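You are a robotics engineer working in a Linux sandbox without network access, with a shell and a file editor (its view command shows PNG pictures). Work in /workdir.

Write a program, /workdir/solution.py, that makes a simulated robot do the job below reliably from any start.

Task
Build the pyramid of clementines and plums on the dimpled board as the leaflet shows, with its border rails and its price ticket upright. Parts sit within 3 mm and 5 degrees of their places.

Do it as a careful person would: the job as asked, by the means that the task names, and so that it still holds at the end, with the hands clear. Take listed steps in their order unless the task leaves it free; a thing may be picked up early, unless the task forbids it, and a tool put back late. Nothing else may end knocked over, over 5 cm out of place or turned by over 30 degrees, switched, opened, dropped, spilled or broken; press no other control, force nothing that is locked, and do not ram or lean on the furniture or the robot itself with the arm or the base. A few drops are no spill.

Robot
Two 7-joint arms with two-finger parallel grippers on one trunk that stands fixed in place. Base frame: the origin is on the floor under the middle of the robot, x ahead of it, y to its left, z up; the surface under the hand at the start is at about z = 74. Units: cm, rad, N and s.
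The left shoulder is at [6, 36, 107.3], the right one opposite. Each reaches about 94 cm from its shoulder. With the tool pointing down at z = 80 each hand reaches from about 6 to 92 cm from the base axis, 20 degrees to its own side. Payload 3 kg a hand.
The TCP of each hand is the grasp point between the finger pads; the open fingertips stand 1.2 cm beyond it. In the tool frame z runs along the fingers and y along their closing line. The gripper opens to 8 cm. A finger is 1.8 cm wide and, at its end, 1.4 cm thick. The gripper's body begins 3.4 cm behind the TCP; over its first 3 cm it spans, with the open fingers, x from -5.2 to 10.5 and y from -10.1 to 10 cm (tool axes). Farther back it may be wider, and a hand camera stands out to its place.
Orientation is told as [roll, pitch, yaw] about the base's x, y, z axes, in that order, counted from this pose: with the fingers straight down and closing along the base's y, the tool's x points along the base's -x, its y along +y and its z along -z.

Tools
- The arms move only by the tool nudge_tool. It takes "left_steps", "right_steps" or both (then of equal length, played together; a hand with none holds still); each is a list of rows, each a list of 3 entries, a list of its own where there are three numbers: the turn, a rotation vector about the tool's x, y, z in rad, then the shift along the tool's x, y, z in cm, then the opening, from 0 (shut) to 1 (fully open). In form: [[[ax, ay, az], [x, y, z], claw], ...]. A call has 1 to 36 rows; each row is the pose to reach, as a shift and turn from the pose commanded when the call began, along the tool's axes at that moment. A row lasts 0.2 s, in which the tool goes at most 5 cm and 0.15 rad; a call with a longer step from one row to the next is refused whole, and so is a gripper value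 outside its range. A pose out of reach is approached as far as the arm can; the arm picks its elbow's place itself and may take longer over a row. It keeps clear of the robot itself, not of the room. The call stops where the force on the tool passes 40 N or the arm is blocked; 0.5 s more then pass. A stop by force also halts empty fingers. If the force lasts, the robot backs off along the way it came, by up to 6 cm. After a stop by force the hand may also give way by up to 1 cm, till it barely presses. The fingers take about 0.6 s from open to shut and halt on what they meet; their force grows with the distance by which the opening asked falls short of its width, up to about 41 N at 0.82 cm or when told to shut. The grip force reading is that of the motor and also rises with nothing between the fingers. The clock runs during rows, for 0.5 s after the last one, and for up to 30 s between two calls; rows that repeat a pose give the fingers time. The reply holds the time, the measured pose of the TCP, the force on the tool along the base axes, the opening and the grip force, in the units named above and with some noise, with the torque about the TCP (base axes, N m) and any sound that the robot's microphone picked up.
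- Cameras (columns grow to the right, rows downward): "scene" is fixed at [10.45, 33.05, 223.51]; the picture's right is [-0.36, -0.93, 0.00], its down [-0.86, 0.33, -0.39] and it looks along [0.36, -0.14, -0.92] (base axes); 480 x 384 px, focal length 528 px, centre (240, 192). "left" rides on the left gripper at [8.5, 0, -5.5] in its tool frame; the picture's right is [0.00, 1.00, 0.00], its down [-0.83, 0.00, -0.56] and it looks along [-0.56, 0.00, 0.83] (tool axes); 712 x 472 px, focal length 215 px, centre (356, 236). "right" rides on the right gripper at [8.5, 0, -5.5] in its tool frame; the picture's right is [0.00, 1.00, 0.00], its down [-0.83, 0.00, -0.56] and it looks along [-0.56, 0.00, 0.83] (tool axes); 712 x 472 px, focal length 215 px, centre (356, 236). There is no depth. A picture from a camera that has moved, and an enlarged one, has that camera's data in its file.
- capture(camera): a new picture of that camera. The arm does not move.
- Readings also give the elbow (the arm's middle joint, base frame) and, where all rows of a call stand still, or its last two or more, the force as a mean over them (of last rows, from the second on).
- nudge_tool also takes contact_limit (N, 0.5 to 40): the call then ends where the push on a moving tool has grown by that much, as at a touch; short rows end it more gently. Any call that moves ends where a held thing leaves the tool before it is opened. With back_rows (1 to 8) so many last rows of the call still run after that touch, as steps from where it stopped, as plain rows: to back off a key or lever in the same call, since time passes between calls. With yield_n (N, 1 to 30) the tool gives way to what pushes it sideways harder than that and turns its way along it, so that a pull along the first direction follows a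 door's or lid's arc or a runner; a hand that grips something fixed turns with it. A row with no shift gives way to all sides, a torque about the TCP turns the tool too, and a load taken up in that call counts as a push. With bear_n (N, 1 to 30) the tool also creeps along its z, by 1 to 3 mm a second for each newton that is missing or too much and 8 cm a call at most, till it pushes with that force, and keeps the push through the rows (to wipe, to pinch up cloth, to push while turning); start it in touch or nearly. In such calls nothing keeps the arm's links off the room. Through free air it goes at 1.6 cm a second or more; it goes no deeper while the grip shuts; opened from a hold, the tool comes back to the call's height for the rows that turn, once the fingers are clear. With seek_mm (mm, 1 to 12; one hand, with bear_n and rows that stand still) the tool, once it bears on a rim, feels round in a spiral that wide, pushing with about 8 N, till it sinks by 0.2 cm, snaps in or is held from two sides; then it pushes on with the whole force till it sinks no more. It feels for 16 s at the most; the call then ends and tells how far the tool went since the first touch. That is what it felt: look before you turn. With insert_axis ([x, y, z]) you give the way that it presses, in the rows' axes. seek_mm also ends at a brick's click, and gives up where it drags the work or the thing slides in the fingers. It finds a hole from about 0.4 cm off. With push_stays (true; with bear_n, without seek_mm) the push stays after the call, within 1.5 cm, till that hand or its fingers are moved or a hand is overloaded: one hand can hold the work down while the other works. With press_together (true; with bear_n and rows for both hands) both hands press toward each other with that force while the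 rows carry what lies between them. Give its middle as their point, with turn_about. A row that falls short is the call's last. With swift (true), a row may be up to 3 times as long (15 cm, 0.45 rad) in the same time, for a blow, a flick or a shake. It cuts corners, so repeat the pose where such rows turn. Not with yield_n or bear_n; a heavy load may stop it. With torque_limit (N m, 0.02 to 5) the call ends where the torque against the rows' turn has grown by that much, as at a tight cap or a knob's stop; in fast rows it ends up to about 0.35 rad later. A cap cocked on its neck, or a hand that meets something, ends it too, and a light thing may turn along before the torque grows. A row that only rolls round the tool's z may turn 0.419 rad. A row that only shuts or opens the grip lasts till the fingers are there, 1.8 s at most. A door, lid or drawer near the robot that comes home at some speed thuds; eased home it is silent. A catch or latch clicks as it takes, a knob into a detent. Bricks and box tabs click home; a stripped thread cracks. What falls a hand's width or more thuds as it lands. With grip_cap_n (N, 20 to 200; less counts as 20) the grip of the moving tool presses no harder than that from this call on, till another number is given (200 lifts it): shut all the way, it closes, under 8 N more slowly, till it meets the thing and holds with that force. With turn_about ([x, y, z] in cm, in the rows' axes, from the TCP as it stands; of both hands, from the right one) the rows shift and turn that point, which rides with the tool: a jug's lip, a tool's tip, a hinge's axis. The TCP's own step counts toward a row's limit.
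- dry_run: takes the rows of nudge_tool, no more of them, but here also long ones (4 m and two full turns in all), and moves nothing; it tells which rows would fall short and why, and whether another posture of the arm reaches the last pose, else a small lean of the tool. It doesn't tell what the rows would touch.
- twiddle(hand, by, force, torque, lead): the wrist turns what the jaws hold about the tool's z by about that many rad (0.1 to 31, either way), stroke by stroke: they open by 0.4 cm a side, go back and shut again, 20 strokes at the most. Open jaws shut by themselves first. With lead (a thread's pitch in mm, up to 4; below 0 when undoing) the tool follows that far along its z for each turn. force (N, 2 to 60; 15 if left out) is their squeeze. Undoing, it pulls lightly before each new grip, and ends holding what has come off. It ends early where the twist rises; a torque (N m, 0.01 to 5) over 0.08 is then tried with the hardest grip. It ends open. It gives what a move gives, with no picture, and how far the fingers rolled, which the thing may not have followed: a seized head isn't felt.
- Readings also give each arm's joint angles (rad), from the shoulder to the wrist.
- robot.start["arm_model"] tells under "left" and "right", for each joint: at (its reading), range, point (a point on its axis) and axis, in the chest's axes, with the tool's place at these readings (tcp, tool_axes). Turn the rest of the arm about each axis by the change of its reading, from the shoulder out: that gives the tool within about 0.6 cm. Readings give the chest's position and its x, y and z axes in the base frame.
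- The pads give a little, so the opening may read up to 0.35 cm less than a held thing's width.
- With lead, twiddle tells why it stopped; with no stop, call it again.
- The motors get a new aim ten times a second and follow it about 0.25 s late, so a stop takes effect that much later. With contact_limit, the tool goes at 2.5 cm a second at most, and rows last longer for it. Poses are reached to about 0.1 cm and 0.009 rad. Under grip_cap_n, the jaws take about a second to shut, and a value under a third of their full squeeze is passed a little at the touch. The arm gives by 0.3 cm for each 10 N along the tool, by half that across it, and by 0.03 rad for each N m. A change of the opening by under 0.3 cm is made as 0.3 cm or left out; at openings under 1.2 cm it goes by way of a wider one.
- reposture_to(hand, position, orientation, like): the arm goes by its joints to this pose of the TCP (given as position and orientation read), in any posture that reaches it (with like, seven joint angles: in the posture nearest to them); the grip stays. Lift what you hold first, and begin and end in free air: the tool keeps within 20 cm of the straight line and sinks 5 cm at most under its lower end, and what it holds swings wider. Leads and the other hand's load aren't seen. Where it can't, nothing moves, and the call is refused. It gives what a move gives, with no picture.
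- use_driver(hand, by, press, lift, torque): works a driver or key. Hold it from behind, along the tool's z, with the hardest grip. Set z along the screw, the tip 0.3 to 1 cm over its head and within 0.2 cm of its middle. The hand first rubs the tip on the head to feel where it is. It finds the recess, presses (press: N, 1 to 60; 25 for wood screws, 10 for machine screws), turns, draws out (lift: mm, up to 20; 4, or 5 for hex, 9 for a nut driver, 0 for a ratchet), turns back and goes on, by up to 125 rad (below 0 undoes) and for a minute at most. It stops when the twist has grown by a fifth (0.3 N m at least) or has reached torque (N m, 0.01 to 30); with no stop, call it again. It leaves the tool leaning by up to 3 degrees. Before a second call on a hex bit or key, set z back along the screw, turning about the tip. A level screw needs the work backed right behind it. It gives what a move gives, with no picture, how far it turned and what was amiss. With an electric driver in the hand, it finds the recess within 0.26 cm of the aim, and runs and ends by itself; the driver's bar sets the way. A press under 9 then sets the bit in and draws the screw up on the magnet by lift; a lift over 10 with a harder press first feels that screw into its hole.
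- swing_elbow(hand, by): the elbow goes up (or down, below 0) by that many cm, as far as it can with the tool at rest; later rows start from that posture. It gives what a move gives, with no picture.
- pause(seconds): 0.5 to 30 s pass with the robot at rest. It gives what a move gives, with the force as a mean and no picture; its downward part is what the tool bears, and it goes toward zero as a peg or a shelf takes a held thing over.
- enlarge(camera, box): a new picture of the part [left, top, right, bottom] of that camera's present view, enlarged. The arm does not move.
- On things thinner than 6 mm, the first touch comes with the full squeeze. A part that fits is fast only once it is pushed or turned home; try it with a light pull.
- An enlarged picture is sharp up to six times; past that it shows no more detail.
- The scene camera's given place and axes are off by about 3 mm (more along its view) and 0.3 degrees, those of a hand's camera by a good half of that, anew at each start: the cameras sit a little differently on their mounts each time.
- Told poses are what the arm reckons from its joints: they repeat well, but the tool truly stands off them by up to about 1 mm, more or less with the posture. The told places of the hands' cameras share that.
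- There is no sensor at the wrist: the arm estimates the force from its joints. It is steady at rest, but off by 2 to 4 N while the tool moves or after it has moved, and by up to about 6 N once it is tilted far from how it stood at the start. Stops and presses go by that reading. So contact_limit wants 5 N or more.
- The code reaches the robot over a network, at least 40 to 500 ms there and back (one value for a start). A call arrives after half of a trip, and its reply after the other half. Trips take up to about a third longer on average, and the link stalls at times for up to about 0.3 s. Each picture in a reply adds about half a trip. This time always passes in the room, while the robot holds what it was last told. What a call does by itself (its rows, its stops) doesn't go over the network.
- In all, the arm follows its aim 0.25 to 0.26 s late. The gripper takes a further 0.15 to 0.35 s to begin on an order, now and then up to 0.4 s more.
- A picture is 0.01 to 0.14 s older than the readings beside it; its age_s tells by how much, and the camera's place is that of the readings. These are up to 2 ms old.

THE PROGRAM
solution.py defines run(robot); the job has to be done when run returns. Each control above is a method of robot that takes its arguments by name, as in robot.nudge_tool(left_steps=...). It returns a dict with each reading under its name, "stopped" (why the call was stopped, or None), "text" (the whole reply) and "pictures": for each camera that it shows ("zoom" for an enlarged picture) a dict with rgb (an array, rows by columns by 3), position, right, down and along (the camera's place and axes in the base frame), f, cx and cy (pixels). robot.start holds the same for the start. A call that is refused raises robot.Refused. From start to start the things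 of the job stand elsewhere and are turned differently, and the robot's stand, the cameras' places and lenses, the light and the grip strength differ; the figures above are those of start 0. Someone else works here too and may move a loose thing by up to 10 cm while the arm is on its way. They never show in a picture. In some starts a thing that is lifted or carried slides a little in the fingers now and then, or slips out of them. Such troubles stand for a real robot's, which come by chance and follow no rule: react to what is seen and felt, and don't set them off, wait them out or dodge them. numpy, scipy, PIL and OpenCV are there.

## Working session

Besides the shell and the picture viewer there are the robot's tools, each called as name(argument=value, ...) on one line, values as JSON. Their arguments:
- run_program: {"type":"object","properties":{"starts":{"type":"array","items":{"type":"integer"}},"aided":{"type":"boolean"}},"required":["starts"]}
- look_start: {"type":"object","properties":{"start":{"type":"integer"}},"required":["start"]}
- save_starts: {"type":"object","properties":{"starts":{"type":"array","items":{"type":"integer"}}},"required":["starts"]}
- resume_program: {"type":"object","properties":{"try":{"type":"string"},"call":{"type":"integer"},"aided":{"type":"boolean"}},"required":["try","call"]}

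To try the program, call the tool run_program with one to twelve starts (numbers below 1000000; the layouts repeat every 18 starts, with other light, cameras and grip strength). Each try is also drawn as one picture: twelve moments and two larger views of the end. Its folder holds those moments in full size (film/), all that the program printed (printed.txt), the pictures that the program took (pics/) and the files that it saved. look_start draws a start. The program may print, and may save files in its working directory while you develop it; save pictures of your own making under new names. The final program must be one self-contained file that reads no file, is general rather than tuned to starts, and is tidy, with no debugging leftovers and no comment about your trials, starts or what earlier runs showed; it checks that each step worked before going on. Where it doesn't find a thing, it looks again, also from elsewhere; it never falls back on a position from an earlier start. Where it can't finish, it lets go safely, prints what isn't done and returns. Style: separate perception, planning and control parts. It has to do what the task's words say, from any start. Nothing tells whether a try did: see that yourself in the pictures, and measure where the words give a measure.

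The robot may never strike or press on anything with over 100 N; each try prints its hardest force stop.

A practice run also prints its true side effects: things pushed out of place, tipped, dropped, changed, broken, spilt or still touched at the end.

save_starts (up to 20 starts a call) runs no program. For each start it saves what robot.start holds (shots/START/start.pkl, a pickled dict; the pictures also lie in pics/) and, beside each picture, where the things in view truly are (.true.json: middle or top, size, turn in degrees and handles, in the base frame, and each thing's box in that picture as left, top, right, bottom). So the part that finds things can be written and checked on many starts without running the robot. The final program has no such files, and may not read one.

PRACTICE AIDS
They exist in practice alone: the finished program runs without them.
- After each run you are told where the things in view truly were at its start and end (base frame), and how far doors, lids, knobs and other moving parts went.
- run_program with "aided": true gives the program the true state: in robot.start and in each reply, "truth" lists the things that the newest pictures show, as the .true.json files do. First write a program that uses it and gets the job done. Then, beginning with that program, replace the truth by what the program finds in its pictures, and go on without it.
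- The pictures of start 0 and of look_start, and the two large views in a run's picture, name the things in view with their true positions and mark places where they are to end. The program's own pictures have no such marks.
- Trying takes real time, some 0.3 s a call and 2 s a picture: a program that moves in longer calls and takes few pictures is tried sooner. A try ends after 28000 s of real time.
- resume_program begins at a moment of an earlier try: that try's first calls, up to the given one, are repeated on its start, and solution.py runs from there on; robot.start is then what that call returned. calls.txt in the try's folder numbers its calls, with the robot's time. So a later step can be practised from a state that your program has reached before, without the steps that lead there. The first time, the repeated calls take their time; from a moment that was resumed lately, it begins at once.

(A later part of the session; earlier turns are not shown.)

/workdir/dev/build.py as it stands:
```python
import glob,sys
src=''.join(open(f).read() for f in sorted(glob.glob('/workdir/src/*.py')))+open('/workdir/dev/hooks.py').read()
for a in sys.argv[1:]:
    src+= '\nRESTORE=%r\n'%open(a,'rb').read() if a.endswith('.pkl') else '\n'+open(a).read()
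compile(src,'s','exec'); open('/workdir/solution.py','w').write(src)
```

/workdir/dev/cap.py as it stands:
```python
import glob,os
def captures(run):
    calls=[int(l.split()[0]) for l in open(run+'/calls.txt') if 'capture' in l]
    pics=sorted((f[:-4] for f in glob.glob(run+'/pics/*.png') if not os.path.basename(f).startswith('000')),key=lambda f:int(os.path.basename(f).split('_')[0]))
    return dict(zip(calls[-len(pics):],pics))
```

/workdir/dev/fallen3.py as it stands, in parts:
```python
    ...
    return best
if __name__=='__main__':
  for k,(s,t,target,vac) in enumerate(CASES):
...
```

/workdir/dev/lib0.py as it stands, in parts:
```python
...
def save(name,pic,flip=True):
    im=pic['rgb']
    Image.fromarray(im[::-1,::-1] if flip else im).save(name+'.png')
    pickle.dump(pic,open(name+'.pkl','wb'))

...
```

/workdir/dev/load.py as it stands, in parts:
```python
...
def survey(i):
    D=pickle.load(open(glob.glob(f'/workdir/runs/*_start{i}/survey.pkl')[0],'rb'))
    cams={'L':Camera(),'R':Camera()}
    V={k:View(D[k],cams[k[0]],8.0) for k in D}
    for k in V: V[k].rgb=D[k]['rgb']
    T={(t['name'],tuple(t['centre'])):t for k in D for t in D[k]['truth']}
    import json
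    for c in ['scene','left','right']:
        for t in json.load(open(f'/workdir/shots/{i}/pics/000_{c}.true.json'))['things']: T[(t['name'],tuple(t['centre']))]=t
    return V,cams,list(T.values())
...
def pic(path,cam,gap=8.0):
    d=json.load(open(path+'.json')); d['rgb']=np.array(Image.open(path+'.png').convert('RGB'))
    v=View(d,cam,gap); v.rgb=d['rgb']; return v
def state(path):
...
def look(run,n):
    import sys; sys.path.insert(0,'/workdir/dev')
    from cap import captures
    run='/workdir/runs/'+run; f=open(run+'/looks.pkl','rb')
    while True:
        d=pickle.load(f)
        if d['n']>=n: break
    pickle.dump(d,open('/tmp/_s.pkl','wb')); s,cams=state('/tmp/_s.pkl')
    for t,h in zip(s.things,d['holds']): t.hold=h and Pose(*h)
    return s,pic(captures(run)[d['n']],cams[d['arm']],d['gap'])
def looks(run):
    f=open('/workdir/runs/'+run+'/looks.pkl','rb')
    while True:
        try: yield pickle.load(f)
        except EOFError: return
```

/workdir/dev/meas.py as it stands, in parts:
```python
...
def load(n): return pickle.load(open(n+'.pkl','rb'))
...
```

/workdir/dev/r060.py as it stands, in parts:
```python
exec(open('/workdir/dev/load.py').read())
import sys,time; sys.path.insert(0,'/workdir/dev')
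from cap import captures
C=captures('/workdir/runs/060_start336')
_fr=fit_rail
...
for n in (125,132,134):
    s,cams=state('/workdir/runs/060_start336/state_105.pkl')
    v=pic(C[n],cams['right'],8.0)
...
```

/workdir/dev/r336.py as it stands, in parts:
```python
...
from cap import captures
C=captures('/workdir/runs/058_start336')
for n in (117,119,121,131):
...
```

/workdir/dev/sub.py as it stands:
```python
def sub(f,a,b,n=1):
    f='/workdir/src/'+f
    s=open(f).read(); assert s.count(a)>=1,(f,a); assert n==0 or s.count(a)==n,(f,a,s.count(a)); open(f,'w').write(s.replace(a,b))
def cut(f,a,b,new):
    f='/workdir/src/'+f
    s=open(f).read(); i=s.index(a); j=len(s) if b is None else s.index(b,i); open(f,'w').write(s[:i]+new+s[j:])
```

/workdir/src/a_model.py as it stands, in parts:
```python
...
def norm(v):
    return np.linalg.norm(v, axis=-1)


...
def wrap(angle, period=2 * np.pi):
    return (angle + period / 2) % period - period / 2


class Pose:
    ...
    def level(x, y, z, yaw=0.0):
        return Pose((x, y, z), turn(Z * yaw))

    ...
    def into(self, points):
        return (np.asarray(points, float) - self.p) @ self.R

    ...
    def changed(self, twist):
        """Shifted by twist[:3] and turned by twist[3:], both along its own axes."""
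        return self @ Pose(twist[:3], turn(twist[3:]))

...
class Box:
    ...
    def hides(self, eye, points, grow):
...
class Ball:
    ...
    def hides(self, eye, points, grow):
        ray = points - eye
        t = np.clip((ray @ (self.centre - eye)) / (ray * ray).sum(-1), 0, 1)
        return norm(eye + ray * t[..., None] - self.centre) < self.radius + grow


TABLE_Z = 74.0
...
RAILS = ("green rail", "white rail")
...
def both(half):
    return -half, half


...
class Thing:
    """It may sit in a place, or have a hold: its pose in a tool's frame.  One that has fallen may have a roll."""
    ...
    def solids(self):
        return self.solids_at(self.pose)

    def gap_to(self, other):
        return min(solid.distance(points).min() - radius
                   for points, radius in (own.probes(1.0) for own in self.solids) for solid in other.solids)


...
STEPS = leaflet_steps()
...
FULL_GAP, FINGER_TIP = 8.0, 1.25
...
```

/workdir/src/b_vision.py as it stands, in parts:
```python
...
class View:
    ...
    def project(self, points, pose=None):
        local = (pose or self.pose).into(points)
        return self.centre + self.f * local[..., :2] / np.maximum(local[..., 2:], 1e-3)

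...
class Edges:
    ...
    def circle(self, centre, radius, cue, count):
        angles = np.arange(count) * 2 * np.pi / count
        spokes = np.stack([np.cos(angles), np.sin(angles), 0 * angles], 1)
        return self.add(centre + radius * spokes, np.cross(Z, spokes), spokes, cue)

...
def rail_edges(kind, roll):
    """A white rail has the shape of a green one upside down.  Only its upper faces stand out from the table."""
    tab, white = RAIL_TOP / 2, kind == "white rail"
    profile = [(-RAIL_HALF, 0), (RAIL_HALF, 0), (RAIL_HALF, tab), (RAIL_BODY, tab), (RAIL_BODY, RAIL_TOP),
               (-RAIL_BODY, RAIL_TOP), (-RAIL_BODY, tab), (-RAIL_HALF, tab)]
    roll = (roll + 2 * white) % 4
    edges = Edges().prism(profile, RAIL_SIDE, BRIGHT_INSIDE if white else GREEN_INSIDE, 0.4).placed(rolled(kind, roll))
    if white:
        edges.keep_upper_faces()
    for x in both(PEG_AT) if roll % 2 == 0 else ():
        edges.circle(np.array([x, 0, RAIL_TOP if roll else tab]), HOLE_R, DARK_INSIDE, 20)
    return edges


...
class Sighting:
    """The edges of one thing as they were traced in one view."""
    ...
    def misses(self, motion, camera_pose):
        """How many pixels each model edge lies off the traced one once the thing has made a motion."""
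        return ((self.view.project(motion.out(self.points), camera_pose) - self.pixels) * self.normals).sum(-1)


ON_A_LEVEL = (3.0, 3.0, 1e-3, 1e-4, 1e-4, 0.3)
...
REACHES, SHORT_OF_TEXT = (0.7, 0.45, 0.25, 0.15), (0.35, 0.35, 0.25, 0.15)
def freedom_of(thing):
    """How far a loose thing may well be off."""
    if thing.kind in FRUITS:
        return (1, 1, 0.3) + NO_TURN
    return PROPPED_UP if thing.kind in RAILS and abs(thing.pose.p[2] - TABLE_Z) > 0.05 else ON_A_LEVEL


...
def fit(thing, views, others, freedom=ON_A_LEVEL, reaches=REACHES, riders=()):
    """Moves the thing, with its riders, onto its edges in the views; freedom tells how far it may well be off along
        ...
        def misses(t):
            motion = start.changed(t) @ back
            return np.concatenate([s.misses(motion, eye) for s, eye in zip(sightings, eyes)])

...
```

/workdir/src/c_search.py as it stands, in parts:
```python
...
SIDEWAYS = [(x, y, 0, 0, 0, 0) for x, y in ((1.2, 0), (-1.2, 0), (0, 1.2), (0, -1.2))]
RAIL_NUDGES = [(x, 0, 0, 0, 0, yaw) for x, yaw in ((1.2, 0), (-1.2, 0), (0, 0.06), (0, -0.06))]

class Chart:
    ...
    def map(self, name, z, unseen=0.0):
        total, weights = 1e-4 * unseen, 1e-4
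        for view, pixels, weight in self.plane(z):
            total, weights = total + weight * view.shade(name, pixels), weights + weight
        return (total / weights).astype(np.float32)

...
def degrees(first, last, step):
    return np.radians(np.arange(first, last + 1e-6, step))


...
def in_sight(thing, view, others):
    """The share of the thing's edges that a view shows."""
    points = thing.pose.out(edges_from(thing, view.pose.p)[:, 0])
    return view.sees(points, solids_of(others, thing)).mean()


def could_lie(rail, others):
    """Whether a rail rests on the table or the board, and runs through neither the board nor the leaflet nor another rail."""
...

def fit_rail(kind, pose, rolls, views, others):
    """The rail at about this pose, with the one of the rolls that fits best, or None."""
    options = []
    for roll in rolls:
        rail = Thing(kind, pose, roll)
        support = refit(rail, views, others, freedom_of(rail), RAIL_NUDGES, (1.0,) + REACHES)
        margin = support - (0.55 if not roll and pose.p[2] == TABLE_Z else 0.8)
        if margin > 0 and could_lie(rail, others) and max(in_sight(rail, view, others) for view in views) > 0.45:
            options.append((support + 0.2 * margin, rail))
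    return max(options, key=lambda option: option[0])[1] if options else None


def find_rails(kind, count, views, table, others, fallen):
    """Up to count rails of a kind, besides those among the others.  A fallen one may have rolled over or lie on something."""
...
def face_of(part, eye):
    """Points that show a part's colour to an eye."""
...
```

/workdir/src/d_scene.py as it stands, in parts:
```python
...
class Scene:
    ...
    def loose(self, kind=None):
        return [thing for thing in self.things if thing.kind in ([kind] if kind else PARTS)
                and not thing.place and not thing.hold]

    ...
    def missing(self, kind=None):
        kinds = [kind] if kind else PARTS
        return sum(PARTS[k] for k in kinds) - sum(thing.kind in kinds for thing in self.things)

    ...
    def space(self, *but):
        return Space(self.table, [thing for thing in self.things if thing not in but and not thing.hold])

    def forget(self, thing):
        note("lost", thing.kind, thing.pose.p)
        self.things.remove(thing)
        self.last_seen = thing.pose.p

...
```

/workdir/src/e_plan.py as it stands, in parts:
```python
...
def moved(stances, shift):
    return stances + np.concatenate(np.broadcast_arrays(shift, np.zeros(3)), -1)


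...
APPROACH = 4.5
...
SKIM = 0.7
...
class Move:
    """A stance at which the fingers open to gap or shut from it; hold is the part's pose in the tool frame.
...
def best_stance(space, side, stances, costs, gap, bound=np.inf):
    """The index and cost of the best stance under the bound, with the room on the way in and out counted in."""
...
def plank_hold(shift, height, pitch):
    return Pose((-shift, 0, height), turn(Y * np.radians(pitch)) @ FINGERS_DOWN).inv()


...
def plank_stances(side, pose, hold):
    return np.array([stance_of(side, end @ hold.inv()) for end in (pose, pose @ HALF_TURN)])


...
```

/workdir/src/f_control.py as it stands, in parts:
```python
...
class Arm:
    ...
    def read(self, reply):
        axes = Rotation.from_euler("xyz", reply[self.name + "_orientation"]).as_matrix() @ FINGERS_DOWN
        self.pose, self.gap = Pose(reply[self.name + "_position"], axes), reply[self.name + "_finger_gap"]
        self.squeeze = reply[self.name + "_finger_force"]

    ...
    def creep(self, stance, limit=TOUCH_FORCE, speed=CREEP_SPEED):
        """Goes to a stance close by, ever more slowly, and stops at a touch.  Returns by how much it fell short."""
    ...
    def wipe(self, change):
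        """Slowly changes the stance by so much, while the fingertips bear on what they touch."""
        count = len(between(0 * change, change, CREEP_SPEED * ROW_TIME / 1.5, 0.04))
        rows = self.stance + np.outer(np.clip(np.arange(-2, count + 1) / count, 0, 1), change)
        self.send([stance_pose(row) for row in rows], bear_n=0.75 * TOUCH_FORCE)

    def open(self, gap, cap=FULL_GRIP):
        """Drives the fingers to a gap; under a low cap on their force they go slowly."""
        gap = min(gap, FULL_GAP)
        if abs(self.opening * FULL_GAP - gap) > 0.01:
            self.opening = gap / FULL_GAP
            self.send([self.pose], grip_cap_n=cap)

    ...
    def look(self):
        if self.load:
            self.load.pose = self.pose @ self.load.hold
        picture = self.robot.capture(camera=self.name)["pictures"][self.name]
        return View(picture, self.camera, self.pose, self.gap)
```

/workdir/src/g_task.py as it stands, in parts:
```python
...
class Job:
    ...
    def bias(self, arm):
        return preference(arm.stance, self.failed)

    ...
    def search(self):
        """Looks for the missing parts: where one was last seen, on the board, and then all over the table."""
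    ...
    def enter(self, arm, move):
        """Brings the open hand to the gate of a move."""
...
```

```bash
cd /workdir && grep -n "def rail_edges" -A22 src/b_vision.py; cat > dev/railset.py <<'EOF'
exec(open('/workdir/dev/load.py').read())
import sys,time; sys.path.insert(0,'/workdir/dev')
from cap import captures
def note(*a): pass
def calls(run): return {int(l.split()[0]):l for l in open('/workdir/runs/'+run+'/calls.txt') if l.strip()}
def cam_of(path): return path.split('_')[-1]
def rolled_cases():
    """(name, scene without the rail, view, kind, true pose, roll)"""
    C=captures('/workdir/runs/058_start336')
    for n in [n for n in sorted(C) if n>=117][:14]:
        s,cams=state('/workdir/runs/060_start336/state_105.pkl')
        yield '058/%d'%n,s,pic(C[n],cams[cam_of(C[n])],8.0),'white rail',Pose.level(54.0,-37.3,74,np.radians(76)),3
    C=captures('/workdir/runs/060_start336')
    for n in [120,123,125]:
        s,cams=state('/workdir/runs/060_start336/state_105.pkl')
        yield '060/%d'%n,s,pic(C[n],cams[cam_of(C[n])],8.0),'white rail',Pose.level(54.0,-37.3,74,np.radians(76)),3
    for n in [132,134,138,140,434,436,439]:
        s,cams=state('/workdir/runs/060_start336/state_105.pkl')
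        yield '060/%d'%n,s,pic(C[n],cams[cam_of(C[n])],8.0),'white rail',Pose.level(55.4,-37.35,74,np.radians(90)),3
if __name__=='__main__':
    for name,s,v,kind,pose,roll in rolled_cases():
        t=Thing(kind,pose,roll); sight=in_sight(t,v,s.things)
        if sight<0.45: print(name,'out of sight'); continue
        sup=fit(t,[v],s.things,ON_A_LEVEL,REACHES[1:])[0]; row=[]
        for reaches in ((1.0,)+REACHES,REACHES,REACHES[1:]):
            r=[]
            for dy in (-0.9,-0.6,-0.3,0,0.3,0.6,0.9):
                u=Thing(kind,t.pose.changed(np.array([0.2,dy,0,0,0,0.01])),roll); r.append(int(10*min(fit(u,[v],s.things,ON_A_LEVEL,reaches)[0],0.99)))
            row.append(''.join(map(str,r)))
        print(name,'dist %.0f sight %.2f support %.2f'%(norm(v.pose.p-pose.p),sight,sup),t.pose.p,row)
EOF
python3 dev/railset.py; python3 - <<'EOF'
exec(open('/workdir/dev/load.py').read())
for run in ('028_start43','033_start36','032_start36','024_start20','028_start30'):
    print(run,[(d['n'],d['arm'][0],[(k[0],p.round(1).tolist(),int(np.degrees(Pose(p,R).yaw)),r) for (k,p,R,pl),r in zip(d['things'],d.get('rolls',[0]*99)) if 'rail' in k and r]) for d in looks(run) if any(d.get('rolls',[]))][:5])
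EOF
```

```text
181:def rail_edges(kind, roll):
182-    """A white rail has the shape of a green one upside down.  Only its upper faces stand out from the table."""
183-    tab, white = RAIL_TOP / 2, kind == "white rail"
184-    profile = [(-RAIL_HALF, 0), (RAIL_HALF, 0), (RAIL_HALF, tab), (RAIL_BODY, tab), (RAIL_BODY, RAIL_TOP),
185-               (-RAIL_BODY, RAIL_TOP), (-RAIL_BODY, tab), (-RAIL_HALF, tab)]
186-    roll = (roll + 2 * white) % 4
187-    edges = Edges().prism(profile, RAIL_SIDE, BRIGHT_INSIDE if white else GREEN_INSIDE, 0.4).placed(rolled(kind, roll))
188-    if white:
189-        edges.keep_upper_faces()
190-    for x in both(PEG_AT) if roll % 2 == 0 else ():
191-        edges.circle(np.array([x, 0, RAIL_TOP if roll else tab]), HOLE_R, DARK_INSIDE, 20)
192-    return edges
193-
194-
195-def ticket_edges(roll):
196-    """A flat ticket may border on hollows that are darker than itself."""
197-    edges = Edges().prism(oblong(TICKET_HALF[0], TICKET_TOP), TICKET_HALF[1], ANY_STEP if roll % 2 else DARK_INSIDE, 0.25)
198-    return edges.placed(rolled("ticket", roll))
199-
200-
201-EDGES = {(kind, 0): edges for kind, edges in model_edges().items()}
202-EDGES.update({(kind, roll): rail_edges(kind, roll) for kind in RAILS for roll in range(4)})
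203-EDGES.update({("ticket", roll): ticket_edges(roll) for roll in range(4)})
058/117 dist 28 sight 1.00 support 0.55 [ 54.03 -37.28  74.  ] ['5555555', '0555555', '0055550']
058/119 dist 32 sight 1.00 support 0.90 [ 54.04 -37.23  74.  ] ['9999944', '1999944', '1399924']
058/121 dist 29 sight 1.00 support 0.96 [ 54.03 -37.28  74.  ] ['9999455', '0999455', '0099455']
058/123 dist 29 sight 1.00 support 0.96 [ 54.02 -37.27  74.  ] ['9999455', '0999455', '0099455']
058/125 dist 29 sight 1.00 support 0.97 [ 54.02 -37.28  74.  ] ['9999455', '0999455', '0099455']
058/127 dist 29 sight 1.00 support 0.98 [ 54.02 -37.3   74.  ] ['9999455', '0999455', '0099455']
058/129 dist 29 sight 1.00 support 0.98 [ 54.01 -37.27  74.  ] ['9999455', '1999455', '1999455']
058/131 dist 32 sight 1.00 support 0.89 [ 54.05 -37.26  74.  ] ['8888844', '0888844', '0988924']
058/133 dist 29 sight 1.00 support 0.97 [ 54.02 -37.27  74.  ] ['9999455', '0999455', '0599455']
058/135 dist 29 sight 1.00 support 0.97 [ 54.   -37.25  74.  ] ['9999455', '0999455', '0199455']
060/120 dist 16 sight 1.00 support 0.93 [ 53.98 -37.3   74.  ] ['9999999', '4999991', '4499910']
060/123 dist 29 sight 1.00 support 0.98 [ 54.01 -37.27  74.  ] ['9999455', '0999455', '0099455']
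060/125 dist 26 sight 1.00 support 0.83 [ 54.01 -37.29  74.  ] ['8888555', '0888555', '0088552']
060/132 dist 29 sight 1.00 support 0.90 [ 55.4  -37.31  74.  ] ['8999455', '0999455', '0099955']
060/134 dist 32 sight 1.00 support 0.76 [ 55.43 -37.27  74.  ] ['7777774', '7777784', '0777863']
060/138 dist 44 sight 0.45 support 0.85 [ 55.13 -37.43  74.  ] ['9899983', '8999833', '0889833']
060/140 out of sight
060/434 dist 40 sight 0.92 support 0.88 [ 55.34 -37.35  74.  ] ['8888844', '3888644', '0667744']
060/436 dist 33 sight 1.00 support 1.00 [ 55.42 -37.4   74.  ] ['9999999', '0999991', '0099900']
060/439 dist 19 sight 1.00 support 1.00 [ 55.39 -37.33  74.  ] ['9999991', '0999991', '0099911']
028_start43 [(82, 'r', [('w', [54.6, -28.2, 74.0], 93, 1)]), (89, 'r', [('w', [54.6, -28.2, 74.0], 93, 1)]), (95, 'r', [('w', [54.6, -28.2, 74.0], 93, 1)]), (98, 'r', [('w', [54.6, -28.2, 74.0], 93, 1)]), (101, 'r', [('w', [54.6, -28.2, 74.0], 93, 1)])]
033_start36 [(42, 'r', [('g', [55.5, -45.4, 74.0], 92, 3)]), (46, 'r', [('g', [55.4, -45.6, 78.5], -88, 1)])]
032_start36 []
024_start20 []
028_start30 [(31, 'r', [('g', [42.7, -19.9, 74.0], 80, 2)])]
```

```bash
cd /workdir && cat > /tmp/ed.py <<'EOF'
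exec(open('/workdir/dev/sub.py').read())
sub('c_search.py','RAIL_NUDGES = [(x, 0, 0, 0, 0, yaw) for x, yaw in ((1.2, 0), (-1.2, 0), (0, 0.06), (0, -0.06))]',
 'RAIL_NUDGES = [np.insert(step, 2, (0, 0, 0)) for step in np.concatenate(both(np.diag([1.2, 0.7, 0.06])))]')
sub('c_search.py','''def fit_rail(kind, pose, rolls, views, others):''','''def doubles(rail, view, others):
    """Whether a rail only covers one of its kind that is known already, as that one would if it were taken for nearer."""
    return any(rail.solids[0].hides(view.pose.p, face_of(other, view.pose.p), 0).mean() > 0.5
               for other in others if other.kind == rail.kind)


def fit_rail(kind, pose, rolls, views, others):''')
sub('c_search.py','''        margin = support - (0.55 if not roll and pose.p[2] == TABLE_Z else 0.8)
        if margin > 0 and could_lie(rail, others) and max(in_sight(rail, view, others) for view in views) > 0.45:
''','''        margin = support - (0.8 if pose.p[2] > TABLE_Z else 0.72 if roll else 0.55)
        seen = any(in_sight(rail, view, others) > 0.45 and not doubles(rail, view, others) for view in views)
        if margin > 0 and seen and could_lie(rail, others):
''')
EOF
python3 /tmp/ed.py; cat > dev/railtest.py <<'EOF'
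exec(open('/workdir/dev/railset.py').read().split("if __name__")[0])
import multiprocessing as mp,os
def scene_of(d):
    f='/tmp/_s%d.pkl'%os.getpid(); pickle.dump(d,open(f,'wb')); return state(f)
def jobs():
    J=[('rolled',k) for k in range(20)]
    rng=np.random.default_rng(int(sys.argv[1])); runs=[os.path.basename(r) for r in sorted(glob.glob('/workdir/runs/034_*')+glob.glob('/workdir/runs/048_*')+glob.glob('/workdir/runs/028_*'))]
    for run in runs:
        L=[d for d in looks(run) if d['n']>26 and not any(d['holds']) and not any(d['rolls']) and any('rail' in k and pl is None for k,p,R,pl in d['things'])]
        for i in rng.permutation(len(L))[:int(sys.argv[2])]: J.append((run,L[i]))
    return J
_d=doubles; REJ=[]
def doubles(rail,view,others):
    r=_d(rail,view,others)
    if r and could_lie(rail,others): REJ.append(round(fit(Thing(rail.kind,rail.pose,rail.roll),[view],others,freedom_of(rail),(0.15,))[0],2))
    return r
def one(j):
    if j[0]=='rolled':
        name,s,v,kind,pose,roll=list(rolled_cases())[j[1]]
    else:
        run,d=j; s,cams=scene_of(d); name='%s/%d'%(run,d['n']); v=pic(captures('/workdir/runs/'+run)[d['n']],cams[d['arm']],d['gap'])
        kinds=[k for k in RAILS if s.loose(k)]; kind=kinds[0]
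        if s.missing(kind): return None
        t=s.loose(kind)[d['n']%len(s.loose(kind))]; s.things.remove(t); pose,roll=t.pose,0
    sight=in_sight(Thing(kind,pose,roll),v,s.things); REJ.clear(); t0=time.time()
    f=find_rails(kind,1,[v],s.table,s.things,True)
    res='none' if not f else 'right' if norm(f[0].pose.p-pose.p)<1.0 and f[0].roll%2==roll%2 and (roll%2 or f[0].roll==roll) else 'WRONG'
    return '%s %s %s sight %.2f dist %.0f %s %s %.0fs'%(res,name,kind[0],sight,norm(v.pose.p-pose.p),(pose.p.round(1),f[0].pose.p.round(1),f[0].roll) if res=='WRONG' else '','ghosts %s'%[x for x in REJ if x>0.7] if max(REJ+[0])>0.7 else '',time.time()-t0)
for l in mp.Pool(2).imap(one,jobs()):
    if l: print(l,flush=True)
EOF
OMP_NUM_THREADS=1 timeout 570 python3 dev/railtest.py 1 3 > /tmp/rt.txt 2>&1; cut -d' ' -f1 /tmp/rt.txt | sort | uniq -c; grep -v "^right" /tmp/rt.txt
```

```text
      8 WRONG
     45 none
     54 right
none 058/117 w sight 1.00 dist 28   21s
none 060/138 w sight 0.45 dist 44   13s
none 060/140 w sight 0.37 dist 45   15s
none 028_start30/92 w sight 0.00 dist 42   16s
WRONG 028_start30/59 g sight 0.66 dist 40 (array([ 46.9, -16.2,  74. ]), array([ 46.9, -12.4,  74. ]), 0)  2s
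none 028_start35/99 w sight 0.00 dist 31  ghosts [0.89, 0.93] 14s
WRONG 028_start36/53 g sight 0.53 dist 44 (array([ 57.9, -22.1,  74. ]), array([ 57.7, -15.7,  74. ]), 0)  2s
none 028_start36/42 g sight 0.00 dist 26   12s
none 028_start39/58 g sight 0.12 dist 40   11s
none 028_start39/52 g sight 0.24 dist 40   12s
none 028_start40/54 g sight 0.39 dist 45   12s
none 028_start40/47 g sight 0.37 dist 46   12s
none 028_start41/69 g sight 0.00 dist 22   11s
none 028_start41/75 g sight 0.00 dist 24   12s
none 028_start42/42 g sight 0.00 dist 25  ghosts [0.72] 12s
none 028_start43/67 w sight 0.00 dist 22   13s
none 028_start44/51 g sight 0.00 dist 31   13s
none 028_start44/43 g sight 0.00 dist 31   12s
none 028_start44/84 w sight 0.37 dist 44   14s
none 028_start52/97 w sight 0.25 dist 45   15s
none 028_start52/42 g sight 0.00 dist 25   13s
none 028_start52/40 g sight 0.00 dist 28   12s
none 034_start45/37 g sight 0.18 dist 63   9s
none 034_start45/67 g sight 0.34 dist 42   12s
WRONG 034_start45/61 g sight 0.61 dist 42 (array([ 48. , -19.9,  74. ]), array([ 47.9, -16.6,  74. ]), 0)  2s
none 034_start46/94 w sight 0.00 dist 44  ghosts [0.9, 0.79] 15s
none 034_start46/49 g sight 0.00 dist 21   12s
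WRONG 034_start47/58 g sight 0.87 dist 41 (array([ 39.9, -25.3,  74. ]), array([ 40. , -23.9,  74. ]), 0)  2s
none 034_start48/52 g sight 0.00 dist 23   12s
none 034_start49/58 w sight 0.00 dist 26   10s
none 034_start49/41 g sight 0.00 dist 25   13s
WRONG 034_start50/55 w sight 0.00 dist 24 (array([ 58.3, -20. ,  74. ]), array([69.2,  2.4, 74. ]), 3)  5s
WRONG 034_start50/27 g sight 0.55 dist 15 (array([ 47.8, -18.5,  74. ]), array([ 47.6, -20.9,  74. ]), 0)  1s
none 034_start50/79 w sight 0.23 dist 24   18s
none 034_start51/85 w sight 0.00 dist 45   16s
none 034_start51/68 w sight 0.00 dist 27   15s
none 034_start53/60 g sight 0.29 dist 42   12s
none 034_start55/95 w sight 0.01 dist 44   17s
WRONG 034_start55/88 w sight 0.00 dist 44 (array([ 67.8, -12.8,  74. ]), array([75.1, 11.4, 74. ]), 0)  2s
none 034_start56/45 g sight 0.71 dist 38   11s
WRONG 034_start56/52 g sight 0.76 dist 38 (array([ 38.8, -15.9,  74. ]), array([ 38.9, -11.8,  74. ]), 0)  2s
none 034_start57/67 w sight 0.00 dist 22   14s
none 034_start62/57 g sight 0.00 dist 29   12s
none 048_start321/40 g sight 0.00 dist 23   12s
none 048_start324/32 g sight 0.62 dist 24   10s
none 048_start324/48 g sight 0.00 dist 26   12s
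none 048_start325/48 g sight 0.26 dist 49   12s
none 048_start325/31 g sight 0.54 dist 22   11s
none 048_start325/96 w sight 0.00 dist 44   18s
none 048_start326/40 g sight 0.00 dist 21   12s
none 048_start327/72 w sight 0.00 dist 24   13s
none 048_start328/90 w sight 0.56 dist 28   14s
none 048_start330/70 w sight 0.00 dist 32   16s
```

```bash
cd /workdir && cat > /tmp/q.py <<'EOF'
exec(open('/workdir/dev/railset.py').read().split("if __name__")[0])
ims=[]
for run,n,kind in (('034_start50',55,'white rail'),('034_start55',88,'white rail'),('028_start36',53,'green rail'),('034_start50',27,'green rail')):
    s,v=look(run,n); t=s.loose(kind)[n%len(s.loose(kind))]; s.things.remove(t)
    f=find_rails(kind,1,[v],s.table,s.things,True)[0]
    S=Sighting(f,v,s.things,0.15); found=S.weights*(np.abs(S.misses(Pose(),v.pose))<np.maximum(1,0.07*S.scale))
    x=f.pose.into(S.points)[:,0]
    print(run,n,f.pose.p,f.roll,'leaflet gap',round(f.gap_to(s.leaflet),2),'support',round(fit(f,[v],s.things,ON_A_LEVEL,(0.15,))[0],2),'sight',round(in_sight(f,v,s.things),2),'ends',[(int((S.crosswise&(x*k>0)).sum()),round(found[S.crosswise&(x*k>0)].sum(),1)) for k in (-1,1)])
    im=cv2.resize(v.rgb,None,fx=1,fy=1); 
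    for p,w in zip(v.project(S.points),found): cv2.circle(im,tuple(np.round(p).astype(int)),1,(0,255,0) if w>.5 else (255,0,0),-1)
    ims.append(im[::-1,::-1])
Image.fromarray(np.vstack([np.hstack(ims[:2]),np.hstack(ims[2:])])).save('/tmp/a.png')
EOF
python3 /tmp/q.py
```

```text
034_start50 55 [69.16  2.41 74.  ] 3 leaflet gap 0.05 support 0.91 sight 0.48 ends [(0, np.float64(0.0)), (4, np.float64(2.0))]
034_start55 88 [75.07 11.35 74.  ] 0 leaflet gap 2.11 support 0.7 sight 0.51 ends [(1, np.float64(1.0)), (0, np.float64(0.0))]
028_start36 53 [ 57.68 -15.65  74.  ] 0 leaflet gap 20.57 support 0.76 sight 0.53 ends [(4, np.float64(1.0)), (0, np.float64(0.0))]
034_start50 27 [ 47.6  -20.87  74.  ] 0 leaflet gap 20.21 support 0.76 sight 0.51 ends [(0, np.float64(0.0)), (3, np.float64(0.0))]
```

View /tmp/a.png

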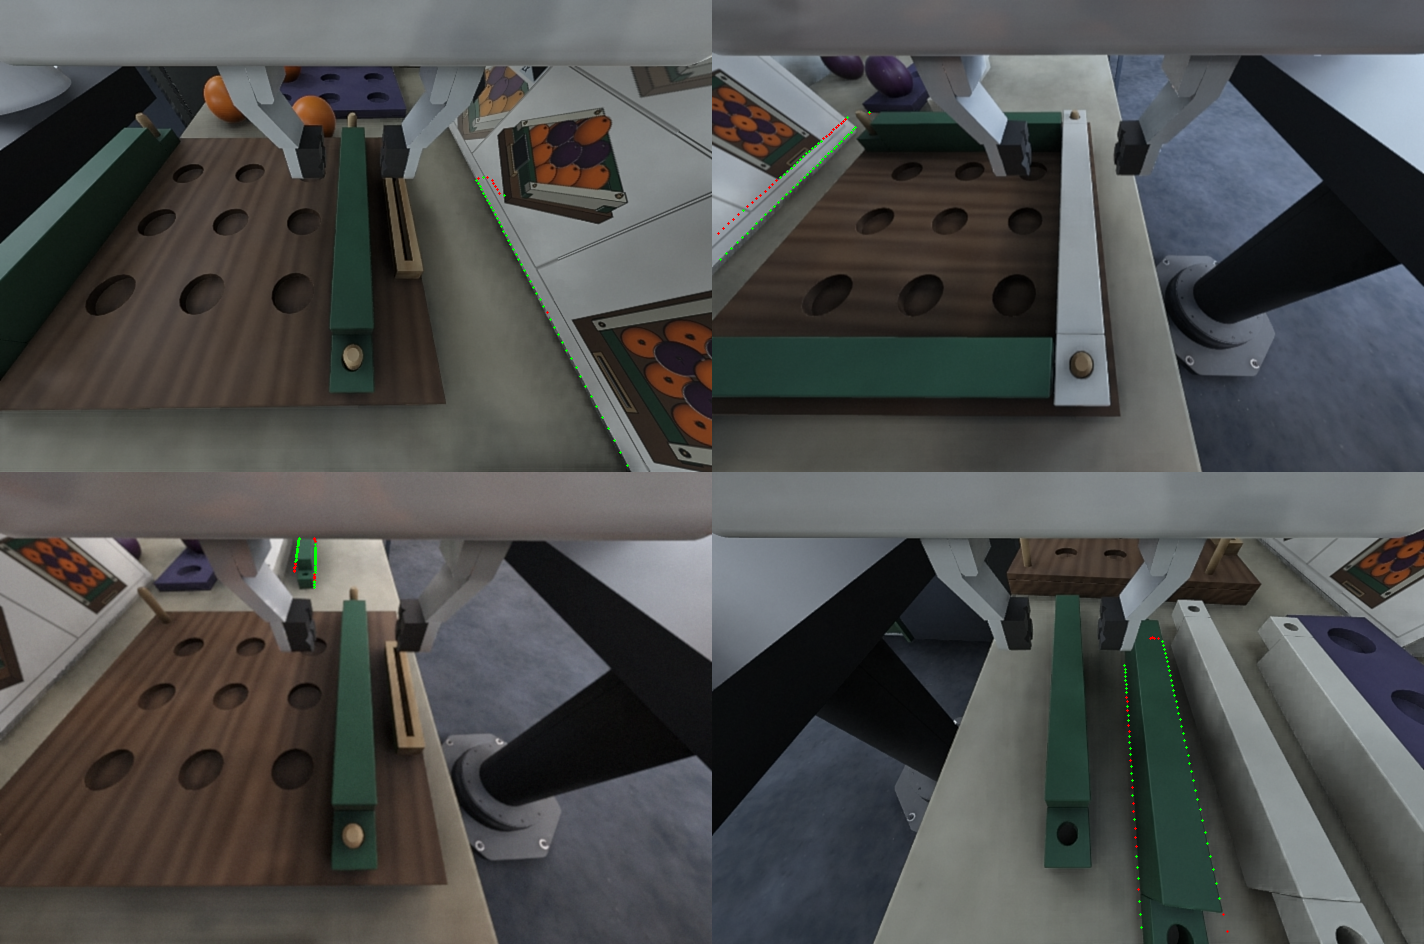

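```bash
cd /workdir && cat > /tmp/ed.py <<'EOF'
exec(open('/workdir/dev/sub.py').read())
cut('c_search.py','def doubles(rail, view, others):','def fit_rail(','''def vouches(view, rail, others):
    """Whether a view shows enough of a rail, with one of its ends, and it is not a known one taken for nearer than it is."""
    known = [face_of(other, view.pose.p) for other in others if other.kind == rail.kind]
    return (in_sight(rail, view, others) > 0.45 and Sighting(rail, view, others, REACHES[-1]).crosswise.sum() > 4
            and all(rail.solids[0].hides(view.pose.p, face, 0).mean() < 0.5 for face in known))


''')
sub('c_search.py','''        seen = any(in_sight(rail, view, others) > 0.45 and not doubles(rail, view, others) for view in views)
        if margin > 0 and seen and could_lie(rail, others):
''','''        if margin > 0 and could_lie(rail, others) and any(vouches(view, rail, others) for view in views):
''')
s=open('/workdir/dev/railtest.py').read()
i=s.index('_d=doubles'); j=s.index('def one(')
open('/workdir/dev/railtest.py','w').write(s[:i]+'REJ=[]\n'+s[j:])
EOF
python3 /tmp/ed.py; cp /tmp/rt.txt /tmp/rt0.txt; (OMP_NUM_THREADS=1 python3 dev/railtest.py 1 3 > /tmp/rt.txt 2>&1; OMP_NUM_THREADS=1 python3 dev/railtest.py 2 5 > /tmp/rt2.txt 2>&1; for f in /tmp/rt.txt /tmp/rt2.txt; do cut -d' ' -f1 $f | sort | uniq -c; grep -E "^WRONG|^none.*sight (1|0.[6-9])" $f; done)
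```

```text
Still running in the background as job /tmp/bash_jobs.1000/b5df0186d72e (pid 16078).
```

```bash
cat /tmp/bash_jobs.1000/b5df0186d72e/stdout /tmp/bash_jobs.1000/b5df0186d72e/stderr; echo; diff <(cut -d' ' -f1,2 /tmp/rt0.txt) <(cut -d' ' -f1,2 /tmp/rt.txt) | grep '^[<>]' | paste - - | head -30
```

```text
      5 WRONG
     47 none
     55 right
none 058/117 w sight 1.00 dist 28   20s
WRONG 028_start30/59 g sight 0.66 dist 40 (array([ 46.9, -16.2,  74. ]), array([ 46.9, -12.4,  74. ]), 0)  2s
WRONG 028_start36/53 g sight 0.53 dist 44 (array([ 57.9, -22.1,  74. ]), array([ 57.7, -13.5,  73.8]), 0)  5s
WRONG 034_start45/61 g sight 0.61 dist 42 (array([ 48. , -19.9,  74. ]), array([ 47.9, -16.6,  74. ]), 0)  2s
WRONG 034_start47/58 g sight 0.87 dist 41 (array([ 39.9, -25.3,  74. ]), array([ 40. , -23.9,  74. ]), 0)  2s
none 034_start56/45 g sight 0.71 dist 38   12s
WRONG 034_start56/52 g sight 0.76 dist 38 (array([ 38.8, -15.9,  74. ]), array([ 38.9, -11.8,  74. ]), 0)  2s
none 048_start324/32 g sight 0.62 dist 24   10s
     10 WRONG
     70 none
     89 right
none 058/117 w sight 1.00 dist 28   21s
WRONG 028_start30/28 g sight 1.00 dist 16 (array([ 39. , -14.9,  74. ]), array([ 42.1, -24.3,  73.8]), 2)  6s
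none 028_start35/103 w sight 0.81 dist 14   10s
WRONG 028_start35/83 w sight 1.00 dist 16 (array([ 41.8, -34.6,  74. ]), array([ 41. , -28.4,  74. ]), 0)  1s
WRONG 028_start36/53 g sight 0.53 dist 44 (array([ 57.9, -22.1,  74. ]), array([ 57.7, -13.5,  73.8]), 0)  5s
WRONG 028_start36/47 g sight 0.59 dist 43 (array([ 57.9, -22.1,  74. ]), array([ 57.4, -12.4,  74. ]), 0)  2s
WRONG 028_start42/48 g sight 0.42 dist 41 (array([ 43. , -20.6,  74. ]), array([ 42.5, -16.3,  74. ]), 0)  2s
WRONG 028_start42/54 g sight 0.62 dist 41 (array([ 43. , -20.6,  74. ]), array([ 42.6, -17.8,  74. ]), 2)  1s
WRONG 034_start48/67 g sight 1.00 dist 16 (array([ 47.2, -16.1,  74. ]), array([ 39.3, -17. ,  74. ]), 0)  2s
none 034_start51/45 g sight 0.63 dist 40   14s
none 034_start55/69 w sight 0.62 dist 18   10s
none 034_start55/32 g sight 0.63 dist 22   10s
none 048_start324/32 g sight 0.62 dist 24   10s
none 048_start324/97 w sight 0.62 dist 26   15s
none 048_start326/87 w sight 0.64 dist 27   18s
WRONG 048_start328/75 w sight 1.00 dist 16 (array([59.2, -8.8, 74. ]), array([62. , -9.5, 74. ]), 0)  1s
WRONG 048_start330/52 g sight 0.49 dist 41 (array([ 42.9, -20.5,  74. ]), array([ 42.8, -17.7,  74. ]), 2)  2s
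WRONG 048_start330/46 g sight 0.50 dist 41 (array([ 42.9, -20.5,  74. ]), array([ 42.8, -16.9,  74. ]), 0)  1s

< WRONG 034_start50/55	< WRONG 034_start50/27
> none 034_start50/55	> right 034_start50/27
< WRONG 034_start55/88	> none 034_start55/88
```

```bash
cd /workdir && cat dev/stop4.py; cat > dev/x6.py <<'EOF'

# practice set-up: draw a rail tight against a rail of the other kind, then do the rails only
_survey = Job.survey
def _set_up(self):
    _survey(self)
    s = self.scene; arm = self.arms[1]
    pairs = [(a, b) for a in s.loose("green rail") for b in s.loose("white rail")]
    a, b = min(pairs, key=lambda p: norm(p[0].pose.p - p[1].pose.p))
    side = np.sign(b.pose.into(a.pose.p)[1]); x = b.pose.into(a.pose.p)[0]
    end = b.pose @ Pose((np.clip(x, -1, 1), side * 2.45, 0))
    change = np.array([*(end.p - a.pose.p)[:2], 0, wrap(end.yaw - a.pose.yaw, np.pi), 0, 0])
    st = plank_stances(-1, a.pose @ Pose.level(0, 0, 0, np.pi / 2), plank_hold(0, a.height + FINGER_TIP, 0))
    i, c = best_stance(s.space(a), -1, st, self.bias(arm)(st), FULL_GAP)
    move = Move(st[i], [moved(st[i], Z * APPROACH)], FULL_GAP, None, c, st[i] + change)
    note("SET-UP", a.pose.p, b.pose.p, change, c)
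    if self.enter(arm, move) and arm.creep(moved(move.stance, -Z * 2 * SKIM)) > 0.2:
        arm.wipe(change); arm.move([moved(arm.stance, Z * APPROACH)])
    note("wanted", end.p, np.degrees(end.yaw))
    s.forget(a); self.search()
Job.survey = _set_up
del STEPS[2:]
EOF
python3 dev/build.py dev/x6.py
```

```text
_cp = checkpoint
def checkpoint(job):
    _cp(job)
    if len(job.scene.placed()) >= 4: raise Unable("test over")
```

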